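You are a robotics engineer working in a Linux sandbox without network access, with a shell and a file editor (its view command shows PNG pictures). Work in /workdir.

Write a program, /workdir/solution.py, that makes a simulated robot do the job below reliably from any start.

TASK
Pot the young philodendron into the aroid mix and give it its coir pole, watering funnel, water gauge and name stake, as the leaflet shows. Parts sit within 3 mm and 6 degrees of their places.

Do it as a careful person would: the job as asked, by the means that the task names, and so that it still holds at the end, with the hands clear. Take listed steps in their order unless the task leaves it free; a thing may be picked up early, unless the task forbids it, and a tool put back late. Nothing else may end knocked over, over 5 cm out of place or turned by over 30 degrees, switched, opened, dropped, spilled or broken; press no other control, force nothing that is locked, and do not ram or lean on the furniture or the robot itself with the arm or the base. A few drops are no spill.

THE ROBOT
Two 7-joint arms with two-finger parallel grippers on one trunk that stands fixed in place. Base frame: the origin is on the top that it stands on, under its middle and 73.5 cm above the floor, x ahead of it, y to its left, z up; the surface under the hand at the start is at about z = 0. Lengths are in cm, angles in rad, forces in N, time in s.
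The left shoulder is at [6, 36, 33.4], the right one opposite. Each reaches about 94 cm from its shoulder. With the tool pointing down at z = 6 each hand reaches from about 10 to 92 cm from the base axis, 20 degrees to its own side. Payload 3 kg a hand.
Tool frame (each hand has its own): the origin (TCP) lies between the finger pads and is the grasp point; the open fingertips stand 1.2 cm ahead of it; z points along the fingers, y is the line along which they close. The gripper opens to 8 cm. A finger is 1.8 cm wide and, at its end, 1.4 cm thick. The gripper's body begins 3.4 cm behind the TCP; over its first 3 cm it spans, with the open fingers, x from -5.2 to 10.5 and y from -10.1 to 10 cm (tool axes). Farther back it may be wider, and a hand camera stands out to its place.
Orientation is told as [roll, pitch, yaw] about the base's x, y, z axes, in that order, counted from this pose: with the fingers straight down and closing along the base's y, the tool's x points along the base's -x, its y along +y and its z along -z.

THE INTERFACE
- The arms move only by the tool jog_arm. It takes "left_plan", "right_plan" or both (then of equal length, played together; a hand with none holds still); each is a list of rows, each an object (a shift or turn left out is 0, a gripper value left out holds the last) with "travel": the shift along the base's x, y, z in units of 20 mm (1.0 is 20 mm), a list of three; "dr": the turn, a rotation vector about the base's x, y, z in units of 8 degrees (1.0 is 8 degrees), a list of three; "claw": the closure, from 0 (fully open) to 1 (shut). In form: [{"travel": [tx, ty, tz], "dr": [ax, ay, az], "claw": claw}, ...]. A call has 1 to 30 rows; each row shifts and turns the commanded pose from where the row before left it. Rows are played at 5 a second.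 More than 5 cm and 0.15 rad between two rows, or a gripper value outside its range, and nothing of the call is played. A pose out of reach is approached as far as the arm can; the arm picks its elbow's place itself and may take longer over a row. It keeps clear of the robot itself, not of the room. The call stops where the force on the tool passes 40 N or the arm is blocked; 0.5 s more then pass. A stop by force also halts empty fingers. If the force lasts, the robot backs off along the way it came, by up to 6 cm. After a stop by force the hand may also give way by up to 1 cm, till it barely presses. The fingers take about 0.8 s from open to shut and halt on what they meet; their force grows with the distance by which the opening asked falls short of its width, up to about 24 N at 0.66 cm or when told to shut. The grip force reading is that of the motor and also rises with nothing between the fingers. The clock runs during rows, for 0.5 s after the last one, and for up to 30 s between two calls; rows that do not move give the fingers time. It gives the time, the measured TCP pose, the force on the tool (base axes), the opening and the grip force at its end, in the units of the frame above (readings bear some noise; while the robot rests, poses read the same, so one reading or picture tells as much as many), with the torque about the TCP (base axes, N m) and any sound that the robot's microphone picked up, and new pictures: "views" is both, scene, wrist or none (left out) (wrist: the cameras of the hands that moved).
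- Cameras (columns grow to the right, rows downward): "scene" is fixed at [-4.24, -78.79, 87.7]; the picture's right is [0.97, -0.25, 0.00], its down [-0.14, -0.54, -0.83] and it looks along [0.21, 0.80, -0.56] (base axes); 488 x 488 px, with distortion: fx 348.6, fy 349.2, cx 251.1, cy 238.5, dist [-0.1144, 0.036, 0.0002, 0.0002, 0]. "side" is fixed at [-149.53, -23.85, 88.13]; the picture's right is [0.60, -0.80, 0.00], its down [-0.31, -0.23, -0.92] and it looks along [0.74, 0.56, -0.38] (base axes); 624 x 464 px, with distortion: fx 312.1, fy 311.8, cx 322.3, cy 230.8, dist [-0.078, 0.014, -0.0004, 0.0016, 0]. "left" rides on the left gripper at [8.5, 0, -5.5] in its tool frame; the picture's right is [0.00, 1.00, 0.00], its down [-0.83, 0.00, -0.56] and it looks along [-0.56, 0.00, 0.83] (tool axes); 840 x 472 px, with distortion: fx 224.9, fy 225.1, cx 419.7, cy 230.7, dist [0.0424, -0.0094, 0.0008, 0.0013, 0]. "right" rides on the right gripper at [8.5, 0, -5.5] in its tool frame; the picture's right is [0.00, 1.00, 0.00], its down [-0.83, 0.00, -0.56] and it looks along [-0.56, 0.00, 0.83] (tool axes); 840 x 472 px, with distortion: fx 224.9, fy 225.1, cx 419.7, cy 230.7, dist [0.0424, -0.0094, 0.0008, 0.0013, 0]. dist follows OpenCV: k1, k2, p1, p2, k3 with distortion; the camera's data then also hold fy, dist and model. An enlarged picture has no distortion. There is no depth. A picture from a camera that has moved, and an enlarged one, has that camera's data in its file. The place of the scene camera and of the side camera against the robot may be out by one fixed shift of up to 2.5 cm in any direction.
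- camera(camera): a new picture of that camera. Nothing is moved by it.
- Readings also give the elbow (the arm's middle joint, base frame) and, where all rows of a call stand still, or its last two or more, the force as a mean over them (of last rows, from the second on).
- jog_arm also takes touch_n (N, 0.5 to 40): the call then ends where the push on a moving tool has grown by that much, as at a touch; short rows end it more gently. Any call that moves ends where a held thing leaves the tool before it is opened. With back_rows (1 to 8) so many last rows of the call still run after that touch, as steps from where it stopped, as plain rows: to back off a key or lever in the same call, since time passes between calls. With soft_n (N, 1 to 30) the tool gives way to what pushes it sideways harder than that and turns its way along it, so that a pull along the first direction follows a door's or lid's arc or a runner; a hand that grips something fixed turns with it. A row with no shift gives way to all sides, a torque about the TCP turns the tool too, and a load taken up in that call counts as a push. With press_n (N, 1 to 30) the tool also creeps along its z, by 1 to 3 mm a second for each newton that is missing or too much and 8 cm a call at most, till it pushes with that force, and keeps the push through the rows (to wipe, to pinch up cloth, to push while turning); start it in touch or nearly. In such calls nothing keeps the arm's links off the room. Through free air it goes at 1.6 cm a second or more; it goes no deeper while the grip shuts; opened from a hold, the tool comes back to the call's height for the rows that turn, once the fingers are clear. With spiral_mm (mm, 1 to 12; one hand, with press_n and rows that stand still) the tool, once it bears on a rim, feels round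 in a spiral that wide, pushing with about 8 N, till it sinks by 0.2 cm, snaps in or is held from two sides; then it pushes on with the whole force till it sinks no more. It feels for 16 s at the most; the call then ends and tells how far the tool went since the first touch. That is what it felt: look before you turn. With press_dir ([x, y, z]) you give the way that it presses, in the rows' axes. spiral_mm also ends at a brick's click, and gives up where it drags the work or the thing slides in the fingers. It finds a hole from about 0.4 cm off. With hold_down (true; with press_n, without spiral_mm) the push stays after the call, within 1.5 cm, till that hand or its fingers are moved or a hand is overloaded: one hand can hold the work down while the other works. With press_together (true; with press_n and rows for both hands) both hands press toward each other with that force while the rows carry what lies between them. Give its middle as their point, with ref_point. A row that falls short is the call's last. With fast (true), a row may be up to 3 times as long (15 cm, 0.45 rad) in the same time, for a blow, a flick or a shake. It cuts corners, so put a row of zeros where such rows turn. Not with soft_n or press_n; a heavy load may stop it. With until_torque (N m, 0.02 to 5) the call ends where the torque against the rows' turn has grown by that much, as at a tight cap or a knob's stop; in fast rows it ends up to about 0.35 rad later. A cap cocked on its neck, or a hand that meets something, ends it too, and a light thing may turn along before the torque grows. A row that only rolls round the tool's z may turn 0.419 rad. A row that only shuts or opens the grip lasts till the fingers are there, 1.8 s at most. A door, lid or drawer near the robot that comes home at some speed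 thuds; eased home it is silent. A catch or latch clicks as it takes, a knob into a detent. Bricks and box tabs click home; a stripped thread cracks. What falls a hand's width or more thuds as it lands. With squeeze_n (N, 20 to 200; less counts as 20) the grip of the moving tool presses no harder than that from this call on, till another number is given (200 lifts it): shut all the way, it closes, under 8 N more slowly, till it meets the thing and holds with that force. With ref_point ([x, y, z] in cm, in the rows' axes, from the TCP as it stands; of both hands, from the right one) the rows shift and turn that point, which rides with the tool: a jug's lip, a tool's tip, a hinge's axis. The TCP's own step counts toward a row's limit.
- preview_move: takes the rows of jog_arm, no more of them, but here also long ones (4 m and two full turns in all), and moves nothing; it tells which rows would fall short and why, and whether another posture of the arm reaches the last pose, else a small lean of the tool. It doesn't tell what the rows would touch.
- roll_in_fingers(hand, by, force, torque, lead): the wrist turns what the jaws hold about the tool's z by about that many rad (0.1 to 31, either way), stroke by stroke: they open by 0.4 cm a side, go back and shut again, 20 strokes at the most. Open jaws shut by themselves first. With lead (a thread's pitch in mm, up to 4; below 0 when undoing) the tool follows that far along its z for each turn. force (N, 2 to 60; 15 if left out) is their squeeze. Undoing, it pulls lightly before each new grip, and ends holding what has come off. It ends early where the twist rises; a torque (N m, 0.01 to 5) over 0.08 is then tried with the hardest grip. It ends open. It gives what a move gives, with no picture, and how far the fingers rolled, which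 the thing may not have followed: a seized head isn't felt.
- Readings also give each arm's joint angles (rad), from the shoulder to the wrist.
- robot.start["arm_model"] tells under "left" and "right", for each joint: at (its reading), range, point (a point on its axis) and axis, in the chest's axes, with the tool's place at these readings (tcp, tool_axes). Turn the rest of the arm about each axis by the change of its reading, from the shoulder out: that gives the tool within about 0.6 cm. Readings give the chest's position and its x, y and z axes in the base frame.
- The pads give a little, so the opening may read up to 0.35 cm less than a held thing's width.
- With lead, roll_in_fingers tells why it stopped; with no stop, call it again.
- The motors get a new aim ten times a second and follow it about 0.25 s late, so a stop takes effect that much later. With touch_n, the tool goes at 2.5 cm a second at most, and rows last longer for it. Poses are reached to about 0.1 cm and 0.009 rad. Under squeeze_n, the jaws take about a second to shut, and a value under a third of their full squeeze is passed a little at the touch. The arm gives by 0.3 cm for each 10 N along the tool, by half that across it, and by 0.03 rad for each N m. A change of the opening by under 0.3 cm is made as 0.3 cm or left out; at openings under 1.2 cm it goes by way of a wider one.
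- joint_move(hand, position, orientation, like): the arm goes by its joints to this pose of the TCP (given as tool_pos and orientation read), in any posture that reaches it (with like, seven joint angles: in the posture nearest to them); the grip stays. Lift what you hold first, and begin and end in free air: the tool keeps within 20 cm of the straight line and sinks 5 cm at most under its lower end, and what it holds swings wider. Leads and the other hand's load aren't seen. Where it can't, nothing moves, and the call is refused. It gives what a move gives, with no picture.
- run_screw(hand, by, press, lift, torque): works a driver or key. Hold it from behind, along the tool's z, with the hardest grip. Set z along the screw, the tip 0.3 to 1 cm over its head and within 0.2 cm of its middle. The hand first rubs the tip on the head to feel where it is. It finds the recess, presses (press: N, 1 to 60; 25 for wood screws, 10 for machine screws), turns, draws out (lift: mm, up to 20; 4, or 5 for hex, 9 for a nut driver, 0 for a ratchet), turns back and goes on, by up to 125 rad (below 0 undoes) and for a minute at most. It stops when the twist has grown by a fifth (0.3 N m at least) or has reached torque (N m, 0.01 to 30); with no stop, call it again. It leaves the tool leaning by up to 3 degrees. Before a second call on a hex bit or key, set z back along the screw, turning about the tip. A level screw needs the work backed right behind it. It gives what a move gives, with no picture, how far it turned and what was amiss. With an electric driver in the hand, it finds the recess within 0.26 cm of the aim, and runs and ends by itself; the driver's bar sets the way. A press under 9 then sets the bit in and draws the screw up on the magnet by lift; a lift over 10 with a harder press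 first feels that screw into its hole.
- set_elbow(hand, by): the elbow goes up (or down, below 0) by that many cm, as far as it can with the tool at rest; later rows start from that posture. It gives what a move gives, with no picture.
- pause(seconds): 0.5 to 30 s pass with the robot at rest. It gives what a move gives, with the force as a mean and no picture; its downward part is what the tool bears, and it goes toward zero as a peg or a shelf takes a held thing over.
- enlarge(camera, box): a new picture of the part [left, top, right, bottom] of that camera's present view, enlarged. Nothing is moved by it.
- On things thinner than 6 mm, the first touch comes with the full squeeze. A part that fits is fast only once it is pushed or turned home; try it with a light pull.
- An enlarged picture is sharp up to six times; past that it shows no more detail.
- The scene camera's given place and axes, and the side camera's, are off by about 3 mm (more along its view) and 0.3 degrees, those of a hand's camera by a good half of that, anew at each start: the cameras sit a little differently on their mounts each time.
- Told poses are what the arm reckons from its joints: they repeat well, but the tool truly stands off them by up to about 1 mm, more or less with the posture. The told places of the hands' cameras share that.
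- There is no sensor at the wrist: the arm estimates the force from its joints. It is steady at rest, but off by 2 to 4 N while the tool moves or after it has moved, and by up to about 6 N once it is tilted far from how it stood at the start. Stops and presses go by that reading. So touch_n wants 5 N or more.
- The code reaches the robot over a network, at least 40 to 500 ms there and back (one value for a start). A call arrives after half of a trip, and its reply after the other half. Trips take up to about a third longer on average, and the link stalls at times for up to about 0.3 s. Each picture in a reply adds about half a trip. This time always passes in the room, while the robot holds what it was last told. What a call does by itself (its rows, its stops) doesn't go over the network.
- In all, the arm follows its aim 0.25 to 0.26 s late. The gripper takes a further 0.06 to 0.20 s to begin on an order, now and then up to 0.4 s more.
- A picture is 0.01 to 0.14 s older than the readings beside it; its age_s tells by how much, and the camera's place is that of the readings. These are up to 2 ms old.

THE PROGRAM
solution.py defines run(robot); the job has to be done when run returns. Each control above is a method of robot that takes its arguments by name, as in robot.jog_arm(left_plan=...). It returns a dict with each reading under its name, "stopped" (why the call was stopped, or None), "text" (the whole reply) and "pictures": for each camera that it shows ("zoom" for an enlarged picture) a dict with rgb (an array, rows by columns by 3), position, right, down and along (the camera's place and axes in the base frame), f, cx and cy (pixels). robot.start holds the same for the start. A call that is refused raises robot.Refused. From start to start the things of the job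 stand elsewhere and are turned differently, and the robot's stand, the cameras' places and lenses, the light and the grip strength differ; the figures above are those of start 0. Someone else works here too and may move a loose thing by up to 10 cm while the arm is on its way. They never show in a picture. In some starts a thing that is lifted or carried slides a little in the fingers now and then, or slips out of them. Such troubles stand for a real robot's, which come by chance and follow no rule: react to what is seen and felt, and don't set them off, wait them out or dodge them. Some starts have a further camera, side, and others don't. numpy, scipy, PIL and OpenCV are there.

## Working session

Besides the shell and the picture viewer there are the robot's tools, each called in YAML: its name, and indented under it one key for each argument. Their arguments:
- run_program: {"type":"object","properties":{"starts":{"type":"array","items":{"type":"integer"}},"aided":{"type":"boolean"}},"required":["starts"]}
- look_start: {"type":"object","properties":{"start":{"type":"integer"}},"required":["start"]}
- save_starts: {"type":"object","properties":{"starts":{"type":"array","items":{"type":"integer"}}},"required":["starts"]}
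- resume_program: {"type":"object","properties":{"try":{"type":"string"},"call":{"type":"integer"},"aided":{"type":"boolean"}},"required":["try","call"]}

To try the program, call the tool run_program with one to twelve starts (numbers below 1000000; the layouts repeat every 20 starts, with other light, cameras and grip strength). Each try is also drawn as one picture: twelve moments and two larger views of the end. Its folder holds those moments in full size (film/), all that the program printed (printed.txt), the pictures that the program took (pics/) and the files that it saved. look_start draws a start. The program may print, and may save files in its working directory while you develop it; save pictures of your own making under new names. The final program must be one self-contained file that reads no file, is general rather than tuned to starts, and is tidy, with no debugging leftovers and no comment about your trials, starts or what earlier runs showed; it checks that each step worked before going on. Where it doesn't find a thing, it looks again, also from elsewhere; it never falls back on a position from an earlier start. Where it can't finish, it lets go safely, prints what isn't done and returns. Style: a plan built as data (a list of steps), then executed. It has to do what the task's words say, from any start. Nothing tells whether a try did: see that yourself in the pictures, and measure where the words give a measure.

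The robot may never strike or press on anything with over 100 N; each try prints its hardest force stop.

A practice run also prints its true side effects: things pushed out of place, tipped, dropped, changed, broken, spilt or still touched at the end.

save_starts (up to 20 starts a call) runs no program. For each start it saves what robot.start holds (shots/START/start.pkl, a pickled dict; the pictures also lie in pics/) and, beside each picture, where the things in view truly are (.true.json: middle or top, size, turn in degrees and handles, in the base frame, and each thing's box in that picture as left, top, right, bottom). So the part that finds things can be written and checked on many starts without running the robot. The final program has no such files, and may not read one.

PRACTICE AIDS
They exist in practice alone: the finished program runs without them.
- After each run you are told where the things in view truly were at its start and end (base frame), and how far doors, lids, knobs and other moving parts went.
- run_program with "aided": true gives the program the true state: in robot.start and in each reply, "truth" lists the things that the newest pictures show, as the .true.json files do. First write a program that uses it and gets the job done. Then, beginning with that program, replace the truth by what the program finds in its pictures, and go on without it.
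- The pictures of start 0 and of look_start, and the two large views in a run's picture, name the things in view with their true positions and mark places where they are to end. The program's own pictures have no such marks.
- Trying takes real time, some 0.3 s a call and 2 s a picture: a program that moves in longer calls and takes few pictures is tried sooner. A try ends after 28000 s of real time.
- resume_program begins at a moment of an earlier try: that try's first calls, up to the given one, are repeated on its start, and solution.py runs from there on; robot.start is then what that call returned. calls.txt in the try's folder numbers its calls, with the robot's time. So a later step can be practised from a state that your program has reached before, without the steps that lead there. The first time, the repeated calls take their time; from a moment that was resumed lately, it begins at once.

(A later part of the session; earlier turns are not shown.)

```bash
cd /workdir && cat dev/src/4_hand.py dev/src/5_bench.py
```

```text
# ---------------------------------------------------------------- the arms

class Arm:
    """Kinematics of one arm, for judging stances before going there."""

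    LEAST_WRIST_BEND = 0.2

    def __init__(self, model, chest):
        self.rest = np.array(model['at'])
        self.limits = np.array(model['range'])
        self.limits[5, 0] = max(self.limits[5, 0], self.LEAST_WRIST_BEND)
        self.points = moved(chest, np.array(model['point']))
        self.axes = np.array(model['axis']) @ chest[:3, :3].T
        tool = np.eye(4)
        tool[:3, :3] = np.array(model['tool_axes']).T
        tool[:3, 3] = model['tcp']
        self.tool = chest @ tool
        roll_sense = -np.sign(self.axes[6] @ self.tool[:3, 2])
        self.middle_yaw = roll_sense * self.limits[6].mean()

    def stances(self, poses, lean=0.0):
        """The stances of tool poses, each with the yaw that the wrist can take."""
        angles = Rotation.from_matrix((poses @ FINGERS_DOWN)[:, :3, :3]).as_euler('xyz')
        out = poses[:, :3, 3] - self.points[0]
        angles[:, 2] = wrapped(angles[:, 2], np.arctan2(out[:, 1], out[:, 0]) + self.middle_yaw + lean)
        return np.c_[poses[:, :3, 3], angles]

    def stance(self, tool, near):
        """The stance of a tool pose, with the wrist the same way round as in another stance."""
        stance = self.stances(tool[None])[0]
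        stance[5] = wrapped(stance[5], near[5])
        return stance

    def chain(self, joints):
        frame = np.tile(np.eye(4), (len(joints), 1, 1))
        points, axes = [], []
        for point, axis, turn in zip(self.points, self.axes, (joints - self.rest).T):
            points.append(frame[:, :3, :3] @ point + frame[:, :3, 3])
            axes.append(frame[:, :3, :3] @ axis)
            step = np.tile(np.eye(4), (len(joints), 1, 1))
            step[:, :3, :3] = Rotation.from_rotvec(np.outer(turn, axis)).as_matrix()
            step[:, :3, 3] = point - step[:, :3, :3] @ point
            frame = frame @ step
        return np.stack(points, 1), np.stack(axes, 1), frame @ self.tool

    def solve(self, stances):
        """The joints' places at each stance, and the least room left to a joint's limit."""
        first = self.stances(self.tool[None])
        joints = np.tile(self.rest, (len(stances), 1))
        ease = np.array([1, 1, 1, 0, 1, 0, 0]) * 0.3
        for share in np.minimum(1, np.arange(1, 19) / 10):
            goal = tool_poses(first + share * (stances - first))
            points, axes, tool = self.chain(joints)
            turn = Rotation.from_matrix(goal[:, :3, :3] @ tool[:, :3, :3].swapaxes(1, 2)).as_rotvec()
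            error = np.c_[(goal - tool)[:, :3, 3] / 30, turn]
            jacobian = np.concatenate([np.cross(axes, tool[:, None, :3, 3] - points) / 30, axes], 2)
            pull = (self.rest - joints) * ease
            wanted = error - np.einsum('nj,nji->ni', pull, jacobian)
            normal = jacobian.swapaxes(1, 2) @ jacobian + 1e-3 * np.eye(6)
            joints = joints + pull + (jacobian @ np.linalg.solve(normal, wanted[..., None]))[..., 0]
        room = np.minimum(joints - self.limits[:, 0], self.limits[:, 1] - joints).min(1)
        return points, np.where(np.linalg.norm(error, axis=1) < 0.02, room, -1.0)


def hand_boxes(opening):
    """The gripper as boxes in the tool's frame: fingers first."""
    boxes = []
    for side in (-1, 1):
        for inner, outer, back, front in ((0, 1.4, -0.5, 1.2), (0.9, 3.0, -3.4, -0.5)):
            low, high = sorted(side * (opening / 2 + y) for y in (inner, outer))
            boxes.append(((-0.9, low, back), (0.9, high, front)))
    return boxes + [((-2.1, -10.2, -10.3), (2.1, 10.2, -3.4)), ((-5.2, -1.6, -8.3), (-2.1, 1.6, -4.4)),
                    ((6.8, -1.6, -7.8), (10.5, 1.6, -3.8)), ((2.1, -1.2, -12.0), (8.5, 1.2, -7.8)),
                    ((-3.0, -9.5, -14.0), (3.0, 9.5, -12.0))]


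class Hand:
    """One gripper with its arm and its camera."""

    PAD_FACE = np.array([(0.84, 0, 1.09), (0.84, 0.946, 1.09), (0.84, 0.946, -0.42), (0.84, 0, -0.42)])
    SQUEEZE = 20
    FARTHEST_ACROSS = 42

    def __init__(self, robot, side):
        self.robot, self.side = robot, side
        self.reading = robot.start
        chest = np.eye(4)
        chest[:3, :3] = np.array(robot.start['chest axes']).T
        chest[:3, 3] = robot.start['chest position']
        self.arm = Arm(robot.start['arm_model'][side], chest)
        self.yaw = self.arm.stances(self.arm.tool[None])[0, 5]
        self.outward = 1 if side == 'left' else -1
        self.wide = robot.start['pictures'].get(side) or robot.camera(camera=side)['pictures'][side]
        self.mount = inverse(self.tool) @ camera_pose(self.wide)
        self.correction = np.eye(4)
        self.calibrated = False
        self.board_colour = None
        self.load = None

    @property
    def stance(self):
        stance = np.r_[self.reading[self.side + '_tool_pos'], self.reading[self.side + '_orientation']]
        stance[5] = wrapped(stance[5], self.yaw)
        return stance

    @property
    def tool(self):
        return tool_poses(self.stance)[0]

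    @property
    def lens(self):
        return self.mount @ self.correction

    @property
    def width(self):
        return self.reading[self.side + '_gripper_width']

    @property
    def is_empty(self):
        return self.width < 0.2

    def balls(self, stances, opening):
        """Centres and radii of balls that cover hand and forearm, and the room in the joints and to the other hand."""
        tools = tool_poses(stances)
        skin = np.concatenate([lattice(low, high, 1.7) for low, high in hand_boxes(opening)])
        flange = np.array([(0, 0, z) for z in (-16.0, -19.0, -22.0)])
        joints, room = self.arm.solve(stances)
        links = [tools[:, :3, 3] - 20.7 * tools[:, :3, 2], joints[:, 5], joints[:, 3]]
        wrist = [links[0] + t * (links[1] - links[0]) for t in (0.5, 1)]
        forearm = [links[1] + t * (links[2] - links[1]) for t in np.linspace(0.1, 1, 8)]
        centres = np.concatenate([moved(tools, np.r_[skin, flange]), np.stack(wrist + forearm, 1)], 1)
        radii = np.r_[np.where(skin[:, 2] < -3, 0.1, 0), np.full(3, 5.2), np.full(10, 7.0)]
        across = (radii - self.outward * centres[..., 1]).max(1)
        return centres, radii, np.minimum(room, (self.FARTHEST_ACROSS - across) / 20)

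    def jog(self, rows, **options):
        self.reading = self.robot.jog_arm(**{self.side + '_plan': rows}, **options)
        return self.reading['stopped']

    def glide(self, goal, pace=None, **options):
        """A straight move that starts and ends softly; gives the reason if it was stopped."""
        pace = pace or (2.2 if self.load else 3.2)
        start = self.stance
        change = goal - start
        count = max(np.linalg.norm(change[:3]) / pace, np.abs(change[3:]).sum() / 0.11)
        shares = np.minimum(1.0, 0.4 * np.arange(1, math.ceil(count) + 3))
        shares = np.cumsum(np.r_[0, np.minimum(shares, shares[::-1])]) if count > 1 else np.arange(2)
        path = start + np.outer(shares / shares[-1], change)
        tools = tool_poses(path)
        turns = Rotation.from_matrix(tools[1:, :3, :3] @ tools[:-1, :3, :3].swapaxes(1, 2)).as_rotvec()
        rows = [{'travel': (shift / 2).tolist(), 'dr': (turn / (8 * DEG)).tolist()}
                for shift, turn in zip(np.diff(path[:, :3], axis=0), turns)]
        for first in range(0, len(rows), 30):
            stopped = self.jog(rows[first:first + 30], **options)
            self.yaw = path[min(first + 15, len(rows)), 5]
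            self.yaw = self.stance[5]
            if stopped:
                return stopped
        return 'it fell short of its goal' if gulf(goal, self.stance) > 0.8 else None

    def move(self, goal, pace=None, **options):
        """A straight move that has to arrive."""
        stopped = gulf(goal, self.stance) > 0.03 and self.glide(goal, pace, **options)
        if stopped:
            raise Trouble(f'the {self.side} hand was stopped: {stopped}')

    def settle(self):
        self.reading = self.robot.pause(seconds=0.5)

    def open(self, width):
        if abs(self.width - width) > 0.2:
            self.jog([{'claw': float(np.clip(1 - width / 8, 0, 1))}] * 2)

    def grip(self, thing, grasp):
        """Shuts the fingers on a thing, which they bring to their middle."""
        at = inverse(self.tool) @ thing.at
        self.jog([{'claw': 1.0}] * 4, squeeze_n=self.SQUEEZE)
        at[1, 3] -= moved(at, np.array([grasp.grip.point]))[0, 1]
        self.load = Thing(thing.shape, at)
        self.check_load()

    def release(self, opening):
        self.open(opening)
        self.load = None

    def loads(self):
        return [Thing(self.load.shape, self.tool @ self.load.at)] if self.load else []

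    def check_load(self):
        if self.is_empty:
            self.load = None
            raise Trouble('the fingers are empty')

    def see_load(self):
        """Looks how the load now sits between the fingers."""
        view = self.look(self.loads()[0].points)
        support, at = locate_held(view, self.load.shape, self.load.at)
        if support > 0.3 and apart(at, self.load.at) > self.load.shape.blur:
            self.load.at = at

    def frame(self, points):
        """The box in the camera's picture that takes in some points given in the tool's axes."""
        seen = moved(inverse(self.lens), points)
        flat = seen[:, :2] / np.maximum(seen[:, 2:], 0.5)
        out = np.minimum((flat ** 2).sum(1, keepdims=True), 5)
        k1, k2 = self.wide.get('dist', (0, 0))[:2]
        size = np.array(self.wide['rgb'].shape[1::-1])
        pixels = flat * (1 + k1 * out + k2 * out ** 2) * self.wide['f'] + (self.wide['cx'], self.wide['cy'])
        low, high = np.clip(pixels.min(0), 0, size) - 10, np.clip(pixels.max(0), 0, size) + 10
        half = np.maximum((high - low) / 2, (70, 40))
        half = np.minimum(np.maximum(half, half[::-1] * (1.3, 0.56)), size * (0.36, 0.5))
        middle = np.clip((low + high) / 2, half, size - half)
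        return [int(value) for value in (*(middle - half), *(middle + half))]

    def look(self, points):
        """A picture, taken at rest and enlarged on some points."""
        self.settle()
        box = self.frame(moved(inverse(self.tool), points))
        return View(self.robot.enlarge(camera=self.side, box=box)['pictures']['zoom'], self)

    def calibrate(self):
        """Finds how the camera truly sits by the edges of the finger pads."""
        self.open(6.0)
        face = self.PAD_FACE + (0, self.width / 2, 0)
        pads = Shape('pads', [Piece('pad', face * (1, side, 1), None) for side in (-1, 1)])
        view = self.look(moved(self.tool, pads.points * 1.1))
        view.hidden[:] = 0
        for side in (-1, 1):
            bumps = lattice((0.8, -0.4, -1), (0.9, 0.4, 1.6), 9) + (0, side * self.width / 2, 0)
            fill(view.hidden, view.pixels(moved(inverse(self.mount), bumps)), 1)
        fit = fit_edges([view], pads, lambda values, _: inverse(self.mount @ nudge(values)),
                        np.zeros(6), [0.17] * 3 + [0.003] * 3, reach=0.6, rounds=7)
        if fit.support > 0.6:
            self.correction, self.calibrated = nudge(fit.values), True


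# ---------------------------------------------------------------- keeping clear

Grasp = namedtuple('Grasp', 'cost grip hold pick place')
HOVER = 6.0


def holds(shape, grip):
    """A grip's tool poses in the thing's axes, by pitch and heading, and the cost of each."""
    liked, least, most = grip.pitches
    pitches = np.arange(least, most + 1, 5)
    poses = np.array([[pose(*grip.point, 0, pitch * DEG, yaw * DEG) @ FINGERS_DOWN @ pose(z=-grip.ahead)
                       for yaw in grip.headings] for pitch in pitches])
    cost = np.zeros(poses.shape[:2]) + np.abs(pitches - liked)[:, None] / 8
    points = moved(inverse(poses), shape.skin()[::2])
    for opening, back in [(grip.width + 0.3, 0)] + [(grip.opening, back) for back in (0, 1.5, 3, 4.5)]:
        for low, high in hand_boxes(opening):
            cost[((points + (0, 0, back) > low) & (points + (0, 0, back) < high)).all(-1).any(-1)] = np.inf
    return poses, cost


class Bench:
    """What stands where, and which ways are free."""

    EASEL_FOOT = 17.8
    EASEL_SLOPE = 60 * DEG
    EASEL_HEIGHT = 27.0

    def __init__(self):
        self.board = None
        self.fitted = {}
        self.loose = []

    @property
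    def planter(self):
        return self.fitted['planter']

    @property
    def level(self):
        return self.board.at[2, 3]

    def on_board(self, point, margin=0.0):
        return (np.abs(moved(inverse(self.board.at), point[None])[0, :2]) < BOARD.points[-1, :2] - margin).all()

    def floor(self, point):
        return self.level - BOARD_THICKNESS * (not self.on_board(point))

    def things(self):
        return [*self.fitted.values(), *self.loose]

    def shift(self, thing, at):
        """Gives a thing a new pose; what is seated on it goes along."""
        change, thing.at = at @ inverse(thing.at), at
        for other in self.things():
            if other.seat and other.seat.base is thing:
                self.shift(other, change @ other.at)

    def remove(self, thing):
        self.loose = [other for other in self.loose if other is not thing]
        self.fitted = {name: other for name, other in self.fitted.items() if other is not thing}

    def on_top(self, at):
        """A pose on the board or the table, as a seat."""
        return Seat(self.board, inverse(self.board.at) @ at, 0.0)

    def stops(self, thing):
        """Seats where a thing can be put down to be taken another way: upright ones first."""
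        shape = thing.shape
        if shape is STAKE:
            return [Seat(holder, *IN_HOLDER) for holder in self.loose if holder.shape is HOLDER]
        spots = moved(self.board.at, np.mgrid[-36:37:3, -7:3:3, :1].reshape(3, -1).T)
        others = np.concatenate([other.columns() for other in self.things() if other is not thing])
        room = (np.linalg.norm(spots[:, None, :2] - others[:, :2], axis=2) - others[:, 3]).min(1)
        merit = np.minimum(room, 12) - 0.08 * np.linalg.norm(spots - thing.middle, axis=1)
        places = []
        for _ in range(3):
            places.append(spots[merit.argmax()])
            merit[np.linalg.norm(spots - places[-1], axis=1) < 9] = -np.inf
        upright = [pose(yaw=heading(self.planter.at) + turn * DEG) for turn in (0, 60, -60)[:1 if shape.is_round else 3]]
        lying = [at for at in postures(shape, True) if tilt(at) < 3][::6] if thing.fallen and shape.is_round else []
        return [self.on_top(grounded(shape, pose(*(place - moved(at, shape.middle[None])[0])) @ at, self.level))
                for at in upright + lying for place in places]

    def clearance(self, centres, radii, skip=None):
        """For each row of balls, the least gap to the things and to the leaflet's easel behind the board."""
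        if not self.board:
            return (centres[..., 2] - radii).min(1) - self.EASEL_HEIGHT
        ahead = centres[..., 0] - self.board.at[0, 3] - self.EASEL_FOOT
        slope = centres[..., 2] * math.cos(self.EASEL_SLOPE) - ahead * math.sin(self.EASEL_SLOPE)
        gaps = (np.maximum(slope, centres[..., 2] - self.EASEL_HEIGHT) - radii).min(1)
        x, y, z = np.moveaxis(centres.astype(np.float32), -1, 0)
        radii = radii.astype(np.float32)
        for thing in self.things():
            if thing is not skip:
                for cx, cy, top, radius in thing.columns().astype(np.float32):
                    out, up = np.hypot(x - cx, y - cy) - radius, z - top
                    gap = np.hypot(np.maximum(out, 0), np.maximum(up, 0)) - radii
                    gaps = np.minimum(gaps, gap.min(1))
        return gaps

    def strain(self, hand, stances, opening, skip=None):
        """How tight each stance is: 0 with room all round, infinite where it can't be taken."""
        centres, radii, room = hand.balls(stances, opening)
        gap = self.clearance(centres, radii, skip)
        low = (centres[..., 2] - radii).min(1) - [self.floor(stance[:3]) for stance in stances]
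        tight = np.maximum(0, 3 - gap) ** 2 + 100 * np.maximum(0, 0.25 - room) ** 2
        return np.where((gap > 0.1) & (low > 0.03) & (room > 0.03), tight, np.inf)

    def judge(self, hand, tools, cost, opening, skip):
        """The stance for each tool pose, by the better way round for the wrist, and its strain."""
        poses = tools.reshape(-1, 4, 4)
        slant = np.abs(poses[:, 2, 1])
        worthwhile = (-poses[:, 2, 2] > math.cos(76 * DEG)) & (slant < 0.5) & np.isfinite(cost.ravel())
        stances = hand.arm.stances(poses)
        strains = np.full(len(poses), np.inf)
        for lean in (0, 35 * DEG, -35 * DEG):
            other = hand.arm.stances(poses, lean)
            rows = np.flatnonzero(worthwhile & ((np.abs(other[:, 5] - stances[:, 5]) > 1) | (lean == 0)))
            if len(rows):
                strain = self.strain(hand, other[rows], opening, skip)
                better = rows[strain < strains[rows]]
                stances[better], strains[rows] = other[better], np.minimum(strain, strains[rows])
        return stances.reshape(*cost.shape, 6), (strains + 12 * slant).reshape(cost.shape)

    def grasp(self, hand, thing, seat):
        """The best way to take a thing that also lets the hand put it on a seat, or None."""
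        options = []
        for rank, grip in enumerate(thing.shape.grips):
            poses, cost = holds(thing.shape, grip)
            picks, at_pick = self.judge(hand, thing.at @ poses, cost, grip.opening, thing)
            usable = np.isfinite(at_pick).any(1, keepdims=True) & np.isfinite(cost)
            places, at_place = self.judge(hand, seat.at @ poses, np.where(usable, 0, np.inf), grip.release, thing)
            swing = np.abs(picks[:, :, None, 5] - places[:, None, :, 5])
            total = (cost + at_pick)[:, :, None] + (at_place + 0.1 * np.abs(places[..., 5]))[:, None] + 0.3 * swing
            if not thing.shape.is_round:
                total += np.where(np.eye(len(grip.headings)), 0, np.inf)
            for p, i, j in np.argwhere(np.isfinite(total)):
                options.append(Grasp(total[p, i, j] + 6 * rank, grip, poses[p, i], picks[p, i], places[p, j]))
        blocked = set()
        for grasp in sorted(options, key=lambda option: option.cost):
            ends = [(grasp.pick, grasp.grip.opening), (grasp.place, grasp.grip.release)]
            if not any(stance.tobytes() in blocked for stance, _ in ends):
                shut = {stance.tobytes() for stance, opening in ends if not self.passable(hand, stance, opening, thing)}
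                if not shut:
                    return grasp
                blocked |= shut
        return None

    def passable(self, hand, stance, opening, skip):
        """Whether the hand can come to a stance along its fingers, and rise from it."""
        hover = backed(stance, HOVER)
        way = np.array([(stance + hover) / 2, hover, raised(stance, 6), raised(hover, 7)])
        return np.isfinite(self.strain(hand, way, opening, skip)).all()

    def route(self, hand, goal):
        """Stances that lead up, across and down to a goal, no higher and no farther round than need be."""
        start = hand.stance
        between = (start + goal) / 2
        out = np.r_[between[:2] - hand.arm.points[0, :2], 0, 0, 0, 0]
        out /= np.linalg.norm(out)
        upright = between * (1, 1, 1, 0, 0, 1)
        best, most = None, -np.inf
        for via in (between, upright, between + 8 * out, upright + 8 * out, upright + 16 * out, upright - 8 * out):
            across = np.r_[np.linspace(start, via, 13), np.linspace(via, goal, 13)[1:]]
            across[:, 2] = max(start[2], goal[2])
            across[:, 2] += self.headroom(hand, across)
            room = hand.balls(across, hand.width)[2]
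            room = (room - np.minimum(0, np.linspace(room[0], room[-1], len(room)))).min()
            if room > most + 0.02:
                best, most = [across[0], across[12], across[-1], goal], room
                if via is between:
                    del best[1]
            if most > 0.04:
                break
        return best

    def headroom(self, hand, stances):
        """How much higher a row of stances has to be to pass over everything, with the hand's load."""
        centres, radii, _ = hand.balls(stances, hand.width)
        if hand.load:
            carried = moved(tool_poses(stances) @ hand.load.at, hand.load.shape.points[::3])
            centres, radii = np.concatenate([centres, carried], 1), np.r_[radii, np.full(carried.shape[1], 0.7)]
        last, wanted = len(stances) - 1, None
        for extra in np.arange(0, 40, 1.5):
            gaps = self.clearance(centres + (0, 0, extra), radii)
            if self.board:
                gaps = np.minimum(gaps, (centres[..., 2] + extra - radii).min(1) - self.level)
            if wanted is None:
                wanted = np.clip(np.interp(range(last + 1), (0, 3, last - 3, last), (gaps[0], 2.5, 2.5, gaps[-1])), 1, 2.5)
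            if (gaps > wanted - 0.01).all():
                break
        return extra
```

```bash
cd /workdir && cat dev/src/6_scout.py dev/src/7_job.py
```

```text
# ---------------------------------------------------------------- finding the things

SURE = 0.17
LOOSE_SHAPES = (PLANT, POLE, FUNNEL, REST, HOLDER, GAUGE)


def doubt(shape, shift=0.4, height=0.03, lean=0.0):
    """How far a pose may be out, along and about the base's axes."""
    return shift, shift, height, lean, lean, max(lean, 0.0 if shape.is_round else 0.25 * shift)


def confirm(view, shape, at, spread):
    """Refines a pose and gives it with a measure of how sure it is that the shape is there."""
    support, at = locate([view], shape, at, spread)
    return support * view.match(shape, at, 0.1)[0], at


class Scout:
    """Takes the hands about, one at a time, and keeps the bench's record true by their cameras.

    Places are for the left hand and mirrored for the right; stations are counted from the planter.
    """

    PARKED = (38, 56, 38)
    OVERVIEWS = ((46, 8, 36), (54, 24, 40), (36, 24, 40))
    SEARCH_STATIONS = ((13, 23, 30), (0, 33, 30), (22, 12, 38), (-6, 16, 38))
    REVIEW_STATIONS = ((0, 20, 44), (-10, 14, 44), (16, 14, 44))

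    def __init__(self, robot):
        self.hands = [Hand(robot, side) for side in ('left', 'right')]
        self.bench = Bench()
        self.stations = deque(self.SEARCH_STATIONS)

    def park(self, hand):
        goal = np.r_[np.multiply(self.PARKED, (1, hand.outward, 1)), 0, 0, 0]
        if gulf(goal, hand.stance) > 1:
            for stance in self.bench.route(hand, goal):
                hand.move(stance)

    def travel(self, hand, goal):
        for other in self.hands:
            if other is not hand:
                self.park(other)
        for stance in self.bench.route(hand, goal):
            hand.move(stance)

    def look_down(self, hand, place, area):
        """A picture of an area from a place, with the camera looking straight down."""
        stance = np.r_[place, 0, math.acos(hand.mount[2, 2]), 0]
        while self.bench.board and self.bench.strain(hand, stance[None], 8)[0] > 0.5 and stance[2] < 50:
            stance = raised(stance, 3)
        self.travel(hand, stance)
        if not hand.calibrated:
            hand.calibrate()
        hand.open(8)
        view = hand.look(area)
        if hand.board_colour is None:
            hand.board_colour = view.board_colour()
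        return view if hand.board_colour is not None else None

    def round_trip(self, stations, hands, area):
        """Pictures from stations round the planter; area(hand) gives the points to take in."""
        for ahead, aside, height in stations:
            for hand in hands:
                x, y = self.bench.planter.at[:2, 3]
                view = self.look_down(hand, (x + ahead, y + aside * hand.outward, height), area(hand))
                if view:
                    yield view

    def find_planter(self):
        bench = self.bench
        for x, y, z in self.OVERVIEWS:
            for hand in self.hands:
                view = self.look_down(hand, (x, y * hand.outward, z), lattice((10, -70, 0), (70, 70, 0), 99))
                for spot in view.spots(*PLANTER.mark, BOARD_THICKNESS)[:4] if view else ():
                    at = search(view, PLANTER, spot, BOARD_THICKNESS)[1]
                    sure, at = confirm(view, PLANTER, at, doubt(PLANTER))
                    if sure > SURE:
                        bench.shift(bench.fitted.setdefault('planter', Thing(PLANTER, at)), at)
                        if not bench.board:
                            at = view.match(BOARD, at, 6.0)[1]
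                            bench.board = Thing(BOARD, locate([view], BOARD, at, doubt(BOARD, 1.0, 0), 1.5)[1])
                        self.take_stock(view)
                        return
        raise Hopeless('the planter was not found')

    def spot(self, view, shape, fallen=False):
        """The things of a shape that a picture shows on the bench, standing or fallen."""
        bench, found = self.bench, []
        for spot in view.spots(*shape.mark, bench.level)[:8]:
            point = view.ray(spot, bench.level + 2)
            if not bench.on_board(point, -14 if shape.grips else 1) or not view.shows(point[None]):
                continue
            score, at = search(view, shape, spot, bench.level, fallen)
            if not bench.on_board(Thing(shape, at).middle):
                score, at = search(view, shape, spot, bench.level - BOARD_THICKNESS, fallen)
            if score > 0.25:
                sure, at = confirm(view, shape, at, doubt(shape, 0.4, 0.03 + 0.2 * fallen, 0.1 * fallen))
                if sure > SURE * (1 + 0.4 * fallen):
                    found.append(Thing(shape, at))
                    view = view.cover(found[-1:])
        return found

    def take_stock(self, view, wanted=None):
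        """Brings the list of loose things up to date, and gives those of the wanted shape that show."""
        def missing(shape, things):
            there = sum(thing.shape is shape for thing in [*things, *bench.fitted.values()])
            return there < max(1, sum(step.shape is shape for step in PLAN))

        bench, seen = self.bench, []
        view = view.cover([Thing(PLANTER_TOP, bench.planter.at)] + [part for part in bench.fitted.values() if part.seat])
        for shape in LOOSE_SHAPES:
            seen += self.spot(view.cover(seen), shape) if missing(shape, seen) else []
        for holder in [thing for thing in seen if thing.shape is HOLDER and missing(STAKE, seen)]:
            if holder.at[:3, 0] @ bench.board.at[:3, 0] < 0:
                holder.at = holder.at @ pose(yaw=math.pi)
            seat = Seat(holder, *IN_HOLDER)
            stake = Thing(STAKE, seat.at, seat)
            if confirm(view, stake.showing, stake.at, doubt(STAKE, 0.15, lean=0.05))[0] > SURE:
                seen.append(stake)
        if wanted and missing(wanted, seen):
            seen += self.spot(view.cover(seen), wanted, fallen=True)
        view = view.cover(seen)
        hidden = [old for old in bench.loose if view.shows(old.points) < 0.7 or not old.shape.grips]
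        bench.loose = list(seen)
        for old in hidden:
            if missing(old.shape, bench.loose) and all(apart(old.at, new.at) > 3 for new in seen if new.shape is old.shape):
                bench.loose.append(old)
        return [thing for thing in seen if thing.shape is wanted]

    def find(self, shape):
        """Loose things of a shape, freshly seen; it looks first on the side where one last was."""
        def own_side(hand):
            return lattice((-18, -2, 0), (25, 48, 0), 99) * (1, hand.outward, 1) + middle * (1, 1, 0)

        middle = self.bench.planter.middle
        last = [thing.middle[1] - middle[1] for thing in self.bench.loose if thing.shape is shape]
        hands = sorted(self.hands, key=lambda hand: -hand.outward * np.mean(last) if last else abs(hand.stance[1]))
        for view in self.round_trip(self.stations, hands, own_side):
            found = self.take_stock(view, shape)
            if found:
                return found
        raise Hopeless(f'no {shape.name} was found')

    def recognise(self, view, thing, spread):
        """Corrects a thing's pose by a picture, and tells whether it is there."""
        shape, eye = thing.showing, view.camera[:3, 3]
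        others = [other for other in self.bench.fitted.values() if other.seat and other is not thing]
        view = view.cover([other for other in others if other.hides(thing, eye)] + view.hand.loads())
        guesses = [thing.at, view.match(shape, thing.at, 1.2)[1]]
        guesses += [thing.at @ pose(yaw=turn) for turn in (-0.1, 0.1, -0.2, 0.2) if thing.shape is PLANT]
        sure, at = 0.0, thing.at
        for guess in guesses:
            trial = confirm(view, shape, guess, spread)
            sure, at = trial if trial[0] > sure + 0.02 else (sure, at)
        if sure > SURE:
            self.bench.shift(thing, at)
        return sure > SURE

    def sight(self, hand, thing, spread):
        """Looks at a thing from where the hand is."""
        return self.recognise(hand.look(moved(thing.at, thing.showing.points)), thing, spread)

    def review(self, parts):
        """Looks from all sides till some parts have been seen on their seats, and forgets those that aren't."""
        def area(_):
            return np.concatenate([thing.points for thing in self.bench.fitted.values()])

        for view in self.round_trip(self.REVIEW_STATIONS, sorted(self.hands, key=lambda h: abs(h.stance[1])), area):
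            if not self.recognise(view, self.bench.planter, doubt(PLANTER)):
                self.find_planter()
                continue
            parts = [part for part in parts if not self.recognise(view, part, doubt(part.shape, 0.2, 0.05, 0.01))]
            if not parts:
                return
        for part in parts:
            self.bench.remove(part)


# ---------------------------------------------------------------- doing the steps

# A move: the thing, the hand that takes it, the grasp, and the seat that it is put on.
Move = namedtuple('Move', 'thing hand grasp seat')


class Job:
    """Carries out the steps of the plan and checks each of them."""

    TRIES = 8
    OVER = 3.2

    def __init__(self, robot):
        self.scout = Scout(robot)
        self.bench = self.scout.bench
        self.way_back = None

    def is_done(self, step):
        return step.part in self.bench.fitted and self.bench.fitted[step.part].misfit() < 1

    def do(self, step):
        for _ in range(self.TRIES):
            if self.is_done(step):
                return
            if step.base not in self.bench.fitted:
                raise Hopeless(f'the {step.base} is not in its place')
            seat = Seat(self.bench.fitted[step.base], step.offset, step.depth)
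            try:
                things = [self.bench.fitted[step.part]] if step.part in self.bench.fitted else self.scout.find(step.shape)
                self.carry(self.choose(things, seat), step.part)
            except Trouble as trouble:
                print(f'{step.part}: {trouble}')
                self.recover(step, seat)
        if not self.is_done(step):
            raise Hopeless(f'the {step.part} could not be fitted')

    def recover(self, step, seat):
        """After a failed try: frees the hands and, if it happened at the planter, looks how that stands."""
        near = any(math.dist(hand.stance[:2], seat.at[:2, 3]) < 9 for hand in self.scout.hands)
        self.let_go()
        self.scout.stations.rotate(-1)
        if near:
            self.scout.review([self.bench.fitted.setdefault(step.part, Thing(step.shape, seat.at, seat))])

    def choose(self, things, seat):
        """The next move: straight to the seat if a thing stands ready for that, else to a stop on the board."""
        ways = [([thing for thing in things if not thing.fallen], seat)]
        ways += [([thing], stop) for thing in things for stop in self.bench.stops(thing)]
        for things, seat in ways:
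            move = self.best_move(things, seat)
            if move:
                return move
        raise Trouble('no hand can take it there')

    def best_move(self, things, seat):
        middle = self.bench.planter.at[1, 3]
        options = [(0.1 * apart(thing.at, seat.at) + 8 * (hand.outward * (thing.middle[1] - middle) < 0), thing, hand)
                   for thing in things for hand in self.scout.hands]
        best, least = None, np.inf
        for bother, thing, hand in sorted(options, key=lambda option: option[0]):
            grasp = bother + 2 < least and self.bench.grasp(hand, thing, seat)
            if grasp and bother + grasp.cost < least:
                best, least = Move(thing, hand, grasp, seat), bother + grasp.cost
        return best

    def carry(self, move, name):
        thing, hand, grasp, seat = move
        self.take(hand, thing, grasp)
        self.put(hand, seat, grasp.place)
        part = Thing(thing.shape, hand.tool @ hand.load.at, seat)
        hand.release(grasp.grip.release)
        hand.move(backed(hand.stance, HOVER), 1.0)
        if seat.base not in self.bench.fitted.values():
            self.bench.loose.append(part)
            return
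        self.bench.fitted[name] = part
        if not self.scout.sight(hand, part, doubt(part.shape, 0.3, 0.1, 0.03)):
            raise Trouble('it does not show in its place')
        if self.bench.fitted[name].misfit() < 1 and part.shape.is_round:
            part.at = seat.at

    def take(self, hand, thing, grasp):
        """Comes to a thing along the fingers, looking on the way, grips it and lifts it."""
        spread = doubt(thing.shape, 0.4, 0.1, 0.05) if thing.fallen else doubt(thing.shape)
        self.scout.travel(hand, backed(grasp.pick, HOVER))
        hand.open(grasp.grip.opening)
        for back in (HOVER / 2, 0, 0):
            if not self.scout.sight(hand, thing, spread):
                raise Trouble('it is no longer where it was')
            pick = hand.arm.stance(thing.at @ grasp.hold, grasp.pick)
            if gulf(pick, grasp.pick) > 1.5:
                raise Trouble('it has been moved')
            if hand.glide(backed(pick, back), 1.0, touch_n=8) and gulf(pick, hand.stance) > 0.4:
                raise Trouble('something is in the way of the fingers')
        if thing not in self.bench.fitted.values():
            self.way_back = thing.seat or self.bench.on_top(thing.at), pick, grasp.grip.release
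        self.bench.remove(thing)
        hand.grip(thing, grasp)
        hand.move(raised(hand.stance, 3.5), 1.0)
        hand.check_load()
        hand.load.at = pose(yaw=-grasp.grip.twist * DEG) @ hand.load.at

    def put(self, hand, seat, near):
        """Carries the load over a seat, looks at both and lowers it home; near is about the stance for that."""
        def home():
            goal = seat.at
            if hand.load.shape.is_round:
                goal = goal @ pose(yaw=heading(inverse(goal) @ tool_poses(near)[0] @ hand.load.at))
            return hand.arm.stance(goal @ inverse(hand.load.at), near)

        spots = np.mgrid[-0.6:0.61:0.03, -0.6:0.61:0.03].reshape(2, -1).T
        chance = (1 + (spots ** 2).sum(1) / 0.15 ** 2) ** -2
        aside = 3.5 * (seat.base.shape is POLE) * np.array([math.cos(near[5]), math.sin(near[5]), 0, 0, 0, 0])
        for _ in range(4):
            self.scout.travel(hand, raised(home(), seat.depth + self.OVER) + aside)
            hand.check_load()
            if seat.depth and not self.scout.sight(hand, seat.base, doubt(seat.base.shape)):
                raise Trouble(f'the {seat.base.shape.name} is not where it was')
            hand.see_load()
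            hand.move(raised(home(), seat.depth + self.OVER), 1.0)
            for _ in range(8):
                gap = self.lower(hand, home() + np.r_[spots[chance.argmax()], 0, 0, 0, 0], seat.depth)
                if gap < max(0.7, 0.4 * seat.depth):
                    return
                if abs(gap - seat.depth) > 0.45:
                    break
                missed = (hand.loads()[0].at - seat.at)[:2, 3]
                chance *= 1 - 0.85 * np.exp(-0.5 * ((spots - missed) ** 2).sum(1) / 0.07 ** 2)
            hand.move(raised(hand.stance, self.OVER), 0.8)
        raise Trouble('it does not go home')

    @staticmethod
    def lower(hand, home, depth):
        """Lowers the load till it bears, and gives how far that is short of home."""
        hand.move(raised(home, depth + 0.6), 1.0)
        hand.settle()
        hand.move(raised(home, depth + 0.6))
        hand.glide(raised(hand.stance, -depth - 1.3), 0.18, touch_n=6)
        gap = hand.stance[2] - home[2]
        if gap > 0.25 and abs(gap - depth) > 0.35:
            hand.glide(raised(hand.stance, -gap - 0.4), 0.15, touch_n=9)
        hand.check_load()
        return hand.stance[2] - home[2]

    def let_go(self):
        """Puts a load back where it came from, or else down on what is under it, and draws the hand back."""
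        for hand in self.scout.hands:
            hand.settle()
            if hand.load and not hand.is_empty:
                seat, near, opening = self.way_back
                try:
                    self.put(hand, seat, near)
                except Trouble:
                    hand.glide(raised(hand.stance, -hand.stance[2]), 0.4, touch_n=6)
                self.bench.loose += hand.loads()
                hand.release(opening)
            hand.load = None
            if self.bench.board and self.bench.strain(hand, hand.stance[None], hand.width)[0] > 0:
                hand.glide(backed(hand.stance, HOVER), 1.0, touch_n=12)

    def execute(self, plan):
        self.scout.find_planter()
        for step in plan:
            self.do(step)
        self.scout.review([self.bench.fitted[step.part] for step in plan])
        for step in plan:
            self.do(step)

    def withdraw(self):
        self.let_go()
        for hand in self.scout.hands:
            self.scout.park(hand)


def run(robot):
    job = Job(robot)
    for stage in (lambda: job.execute(PLAN), job.withdraw):
        try:
            stage()
        except (Hopeless, Trouble, robot.Refused) as reason:
            print(f'Stopped: {reason}.')
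    undone = [step.part for step in PLAN if not job.is_done(step)]
    print(f'Not fitted: {", ".join(undone)}.' if undone else 'All parts are in their places.')
```

```bash
cd /workdir && cat dev/src/x_spy.py dev/d2.py dev/fake.py dev/t_plan.py dev/t_sure.py dev/t_surv.py
```

```text
# ================================================================ DEV ONLY
import pickle, time, traceback
NAMES = {'planter': ('planter', (0, 0, 5.5)), 'philodendron': ('philodendron', (-0.33, -1.83, 7.6)),
         'water gauge': ('gauge', (0, 0, 3.9)), 'name stake': ('stake', (0, 0, 3.55)),
         'pole section': ('pole', (0, 0, 4.5)), 'funnel': ('funnel', (0, 0, 2.4)), 'board': ('board', (0, 0, 0.9))}
LOG = open('log.txt', 'w')
def log(*a):
    print('[%d p%d]' % (SPY.calls, SPY.n), *a, file=LOG, flush=True)
np.set_printoptions(precision=2, suppress=True, linewidth=200)


class Spy:
    def __init__(self, robot):
        self.robot = robot; self.start = robot.start; self.Refused = robot.Refused
        self.truth = list(robot.start.get('truth', [])); self.tag = ''; self.n = 0; self.last = robot.start; self.calls = 0
        self.hands = {}
    def __getattr__(self, name):
        def call(**kw):
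            out = getattr(self.robot, name)(**kw)
            self.calls += 1
            side = 'left' if 'left_plan' in kw or kw.get('hand') == 'left' else 'right'
            if name in ('jog_arm', 'joint_move'):
                log(name[:3], side[0], len(kw.get(side + '_plan', [])), np.array(out[side + '_tool_pos']), (np.array(out[side + '_orientation']) / DEG).round(1), 'w', out[side + '_gripper_width'], 'F', out[side + '_force'], (out.get('stopped') or '')[:75])
            for line in out['text'].split('\n'):
                if line.startswith('heard'): log('   >>', line[:150])
            if 'left_tool_pos' in out: self.last = out
            if out.get('pictures'):
                self.truth = out.get('truth', [])
                for c, pic in out['pictures'].items():
                    self.n += 1
                    f = 'd%03d_%s' % (self.n, self.tag)
                    cv2.imwrite(f + '.png', pic['rgb'][..., ::-1])
                    meta = {k: v for k, v in pic.items() if k != 'rgb'}
                    h = self.hands.get(kw.get('camera'))
                    pickle.dump(dict(meta=meta, truth=self.truth, side=kw.get('camera'), box=kw.get('box'),
                                     hand=h and dict(mount=h.mount, correction=h.correction, board_colour=h.board_colour, load=h.load and (h.load.shape.name, h.load.at)),
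                                     bench=self.bench.board and [(t.shape.name, t.at, t.seat and t.seat.depth, t in self.bench.fitted.values()) for t in self.bench.things() + [self.bench.board] if t],
                                     reading={k: v for k, v in self.last.items() if k not in ('pictures', 'truth', 'arm_model')}), open(f + '.pkl', 'wb'))
            return out
        return call
    def error(self, shape, at):
        if shape.name not in NAMES or not self.truth: return ''
        key, c = NAMES[shape.name]
        centre = moved(at, np.array([c]))[0]
        found = [t for t in self.truth if key in t['name']]
        if not found: return 'no truth'
        t = min(found, key=lambda t: np.linalg.norm(centre - t['centre']))
        return 'err %s tilt %.1f/%s' % (centre - t['centre'], tilt(at) / DEG, t['tilt']) + ('' if shape.is_round else ' yaw %.1f/%s' % (heading(at) / DEG, t['yaw']))


def wrap(owner, name, before=None, after=None):
    old = getattr(owner, name) if not isinstance(owner, dict) else owner[name]
    def new(*a, **k):
        if before: before(*a, **k)
        t0 = time.process_time()
        out = old(*a, **k)
        if after: after(out, time.process_time() - t0, *a, **k)
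        return out
    if isinstance(owner, dict): owner[name] = new
    else: setattr(owner, name, new)


def tag(text): SPY.tag = text
def short(shape): return NAMES.get(shape.name, (shape.name.split()[-1],))[0]
wrap(Scout, '__init__', after=lambda o, t, s, r: (SPY.hands.update({h.side: h for h in s.hands}), setattr(SPY, 'bench', s.bench)))
wrap(Scout, 'look_down', before=lambda s, h, *a: tag('survey_' + h.side))
wrap(Hand, 'calibrate', before=lambda h: tag('pads_' + h.side), after=lambda o, t, h: (tag('survey_' + h.side), log('calibrated', h.calibrated, h.correction[:3, 3])))
wrap(Scout, 'find_planter', after=lambda o, t, s: log('planter', SPY.error(PLANTER, s.bench.planter.at), 'board', SPY.error(BOARD, s.bench.board.at)))
wrap(Scout, 'take_stock', after=lambda o, t, s, *a: log('stock %.1fs' % t, *['\n      %s %s %s' % (short(x.shape), x.middle, SPY.error(x.shape, x.at)) for x in s.bench.loose]))
wrap(Scout, 'sight', before=lambda s, h, th, *a, **k: tag(('base_' if h.load else 'sight_') + short(th.shape)))
wrap(Scout, 'recognise', after=lambda o, t, s, v, th, *a, **k: log('SIGHT', short(th.shape), o, th.at[:3, 3], SPY.error(th.shape, th.at), 'misfit %.2f' % th.misfit() if th.seat else ''))
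wrap(Scout, 'review', before=lambda s, p: log('REVIEW', len(p)))
wrap(globals(), 'confirm', after=lambda o, t, v, sh, *a, **k: log('    confirm', sh.name, '%.2f' % o[0], o[1][:3, 3], 'tilt %.0f' % (tilt(o[1]) / DEG)))
wrap(globals(), 'locate_held', after=lambda o, t, v, sh, at, *a, **k: log('    held fit %.2f' % o[0], 'foot', (o[1] - at)[:3, 3], 'swing %.1f' % (tilt(inverse(at) @ o[1]) / DEG), 'before', SPY.error(sh, v.hand.tool @ at)))
wrap(Hand, 'see_load', before=lambda h, *a, **k: tag('held_' + short(h.load.shape)), after=lambda o, t, h, *a, **k: h.load and log('HELD', SPY.error(h.load.shape, h.tool @ h.load.at)))
wrap(Job, 'lower', after=lambda o, t, h, home, d: log('LOWER', short(h.load.shape), 'gap %.2f' % o, (h.stance - home)[:2]))
Job.lower = staticmethod(Job.lower)
wrap(Bench, 'grasp', after=lambda o, t, b, h, th, seat, *a, **k: log('GRASP %.1fs' % t, h.side, short(th.shape), o and (th.shape.grips.index(o.grip), o.pick[:3], (o.pick[3:] / DEG).round(), o.place[:3], (o.place[3:] / DEG).round())))
_print = print
def print(*a, **k):
    if 'file' not in k: log('PRINT', *a); a = ('[%d p%d]' % (SPY.calls, SPY.n),) + a
    _print(*a, **k)
_run = run
def run(robot):
    global SPY
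    SPY = Spy(robot)
    try: _run(SPY)
    finally: print('t', SPY.last['time'], 'cpu %.0f' % time.process_time())
import pickle, glob, sys, os, time, numpy as np
for f in sorted(glob.glob('/workdir/dev/src/[1-9]_*.py')): exec(compile(open(f).read(),f,'exec'))
np.set_printoptions(precision=2,suppress=True,linewidth=200)
NAMES = {'planter': ('planter', (0, 0, 5.5)), 'philodendron': ('philodendron', (-0.33, -1.83, 7.6)),
         'water gauge': ('gauge', (0, 0, 3.9)), 'name stake': ('stake', (0, 0, 3.55)),
         'pole section': ('pole', (0, 0, 4.5)), 'funnel': ('funnel', (0, 0, 2.4))}
SH={s.name:s for s in (PLANTER,PLANT,GAUGE,STAKE,POLE,FUNNEL,HOLDER,REST,BOARD)}
class H:
    lens=property(lambda h: h.mount@h.correction)
def load(f):
    f=f[:-4]; d=pickle.load(open(f+'.pkl','rb')); pic=dict(d['meta']); pic['rgb']=cv2.imread(f+'.png')[...,::-1]
    side=d['side']; r=d['reading']; h=H(); h.__dict__.update(d['hand']); h.side=side
    h.width=r[side+'_gripper_width']; h.tool=tool_poses(np.r_[r[side+'_tool_pos'],r[side+'_orientation']])[0]
    v=View(pic,h); v.truth=d['truth']; v.name='/'.join(f.split('/')[-2:]); v.d=d
    return v
def bench_of(v):
    b=Bench(); L=v.d['bench']
    b.fitted['planter']=Thing(PLANTER,L[0][1]); b.board=Thing(BOARD,L[-1][1])
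    for n,at,depth,fit in L[1:-1]:
        t=Thing(SH[n],at,Seat(b.planter,np.eye(4),depth) if depth else None); b.fitted.update({len(b.fitted):t}) if fit else b.loose.append(t)
    return b
def err(v,shape,at):
    key,c=NAMES[shape.name]; centre=moved(at,np.array([c]))[0]
    found=[t for t in v.truth if key in t['name']]
    if not found: return np.full(3,np.nan),None
    t=min(found,key=lambda t:np.linalg.norm(centre-t['centre'])); return centre-t['centre'],t
def files(pat, runs='*'): return sorted(glob.glob(f'/workdir/runs/{runs}/d[0-9]*_{pat}.pkl'))
def overlay(v, things, gain=None):
    im=v.rgb[...,::-1]*(gain or 110/max(20,v.rgb.mean())); im=np.clip(im,0,255).astype(np.uint8).copy()
    im[v.hidden>0]=im[v.hidden>0]*0.6+(60,0,0)
    for shape,at in things:
        pts,px,n,_=v.contour(shape,inverse(v.camera)@at)
        for p in px: cv2.circle(im,tuple(np.round(p*16).astype(int)),14,(0,255,255),-1,cv2.LINE_AA,4)
    cv2.putText(im,v.name,(3,14),0,0.5,(255,255,0),1)
    return im
def sheet(ims, cols=2, scale=1.0, out='/workdir/view/a.png'):
    ims=[cv2.resize(i,None,fx=scale,fy=scale,interpolation=cv2.INTER_AREA) for i in ims]
    h=max(i.shape[0] for i in ims); w=max(i.shape[1] for i in ims); M=np.zeros(((len(ims)+cols-1)//cols*h,cols*w,3),np.uint8)
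    for k,i in enumerate(ims): M[k//cols*h:k//cols*h+i.shape[0],k%cols*w:k%cols*w+i.shape[1]]=i
    cv2.imwrite(out,M)
import pickle, json, time, sys, glob, os, numpy as np
for f in sorted(glob.glob('/workdir/dev/src/[1-9]_*.py')): exec(compile(open(f).read(),f,'exec'))
np.set_printoptions(precision=1, suppress=True, linewidth=160)
NAMES = {'planter': ('planter', (0, 0, 5.5)), 'philodendron': ('philodendron', (-0.33, -1.83, 7.6)),
         'water gauge': ('gauge', (0, 0, 3.9)), 'name stake': ('stake', (0, 0, 3.55)),
         'pole section': ('pole', (0, 0, 4.5)), 'funnel': ('funnel', (0, 0, 2.4))}
LAY=pickle.load(open('/workdir/dev/layouts.pkl','rb'))
class Fake:
    class Refused(Exception): pass
def truth(s,shape):
    key,c=NAMES[shape.name]; out=[]
    for t in LAY[s]:
        if key in t['name']:
            at=pose(*t['centre'],yaw=t['yaw']*DEG*(not shape.is_round))@pose(*(-np.array(c))); out.append(at)
    return out
def make(s):
    f=Fake(); f.start=pickle.load(open(f'/workdir/shots/{s}/start.pkl','rb'))
    job=Job(f); b=job.bench
    if not truth(s,PLANTER): return None
    b.fitted["planter"]=Thing(PLANTER,truth(s,PLANTER)[0]); x,y=b.planter.at[:2,3]
    b.board=Thing(BOARD,pose(x+1.2,y,.9,yaw=-90*DEG))
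    b.loose=[Thing(S,a) for S in (PLANT,GAUGE,POLE,FUNNEL) for a in truth(s,S)]
    h=Thing(HOLDER,pose(x+8,y+30,.9,yaw=-90*DEG)); seat=Seat(h,*IN_HOLDER)
    b.loose+=[h,Thing(REST,pose(x-5,y+30,.9)),Thing(STAKE,seat.at,seat)]
    return job
exec(open('/workdir/dev/fake.py').read())
for s in map(int, sys.argv[1:]):
    job=make(s)
    if not job: continue
    b=job.bench; out=f'{s:2d} '; t0=time.time()
    for step in PLAN:
        seat=Seat(b.fitted[step.base],step.offset,step.depth)
        c=[t for t in b.loose if t.shape is step.shape]
        if c:
            try:
                th,h,g,to=job.choose(c,seat)
                ga=[b.clearance(*h.balls(x[None],w)[:2],th)[0] for x,w in ((g.pick,g.grip.opening),(g.place,g.grip.release))]
                out+=' %s%s%d p%d %d>%d c%.1f,%.1f|'%('' if to is seat else 'STOP',h.side[0],th.shape.grips.index(g.grip),round(g.pick[4]/DEG),round(g.pick[5]/DEG),round(g.place[5]/DEG),*np.minimum(ga,9))
            except Trouble: out+=' NONE |'; th=c[0]
            b.remove(th)
        else: out+=' - |'
        b.fitted[step.part]=Thing(step.shape,seat.at,seat)
    print(out,'%.0fs'%(time.time()-t0),flush=True)
exec(open('/workdir/dev/d2.py').read())
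from collections import defaultdict
R=defaultdict(list); rng=np.random.default_rng(int(sys.argv[1]))
def trial(v,shape,at,spread):
    best=(0,0,0,at)
    for g in (at,v.match(shape,at,1.2)[1]):
        su,a=locate([v],shape,g,spread); m=v.match(shape,a,.1)[0]
        if su*m>best[0]: best=(su*m,su,m,a)
    return best
for S,key in ((PLANTER,'planter'),(PLANT,'philodendron'),(GAUGE,'gauge'),(STAKE,'stake'),(POLE,'pole'),(FUNNEL,'funnel'))[int(sys.argv[1])::2]:
    F=files(f'sight_{key}','0[12][09]_*')+files(f'base_{key}','0[12][09]_*')
    for f in [F[i] for i in rng.permutation(len(F))[:45]]:
        v=load(f); b=bench_of(v); k,c=NAMES[S.name]
        T=[t for t in v.truth if k in t['name'] and t['tilt']<4]
        if not T: continue
        A=[pose(*t['centre'],yaw=t['yaw']*DEG*(not S.is_round))@pose(*(-np.array(c))) for t in T]
        px=lambda a: np.linalg.norm(v.pixels(moved(inverse(v.camera)@a,S.middle[None]))[0]-(420,236))
        at=min(A,key=px)
        if px(at)>250: continue
        seated=at[2,3]>5; shape=S.above(2.15) if S is STAKE and not seated else S.above(2.9) if seated and not S.is_hollow else S
        cov=[Thing(SH[v.hand.load[0]],v.hand.tool@v.hand.load[1])] if v.hand.load else []
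        if S is PLANTER: cov+=[t for t in b.fitted.values() if t.seat]
        v=v.cover(cov); sp=doubt(S)
        r=trial(v,shape,at,sp); R[key,'true'].append(r[:3])
        for _ in range(2):
            t=rng.uniform(0,6.3); d=rng.uniform(4,8); g=pose(d*math.cos(t),d*math.sin(t))@at
            r=trial(v,shape,g,sp)
            if apart(r[3],at)>1 and v.shows(moved(r[3],shape.points))>.3: R[key,'false'].append(r[:3])
for k in sorted(R):
    x=np.array(R[k]); print(k,len(x),'prod/support/match',np.percentile(x,[0,5,50] if k[1]=='true' else [50,90,100],axis=0).T.round(2).tolist())
exec(open('/workdir/dev/d2.py').read())
rng=np.random.default_rng(1); R=[]
F=[]
for run in sorted(glob.glob('/workdir/runs/0[12][09]_*')):
    f=files('survey_*',os.path.basename(run)); F+=[f[i] for i in rng.permutation(len(f))[:9]]
for f in F[int(sys.argv[1])::2]:
    v=load(f)
    if not v.d['bench'] or v.hand.board_colour is None: continue
    b=bench_of(v); v=v.cover([Thing(PLANTER_TOP,b.planter.at)]+[t for t in b.fitted.values() if t.seat]); p=b.planter.at[:3,3]
    for S in LOOSE_SHAPES:
        for spot in v.spots(*S.mark,b.level)[:8]:
            point=v.ray(spot,b.level+2)
            if not b.on_board(point,-14 if S.grips else 1) or not v.shows(point[None]): continue
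            sc,at=search(v,S,spot,b.level)
            if not b.on_board(Thing(S,at).middle): sc,at=search(v,S,spot,b.level-.9)
            if sc<.15: continue
            su,at=locate([v],S,at,doubt(S)); m=v.match(S,at,.1)[0]
            e=np.linalg.norm(at[:2,3]-p[:2]-((8,30) if S is HOLDER else (-5,30))) if not S.grips else np.linalg.norm(err(v,S,at)[0])
            R.append((S.name,bool(e<.7),sc,su,m,v.name,at[:3,3],e))
            if e<.7: v=v.cover([Thing(S,at)])
pickle.dump(R,open(f'/tmp/surv{sys.argv[1]}.pkl','wb'))
```

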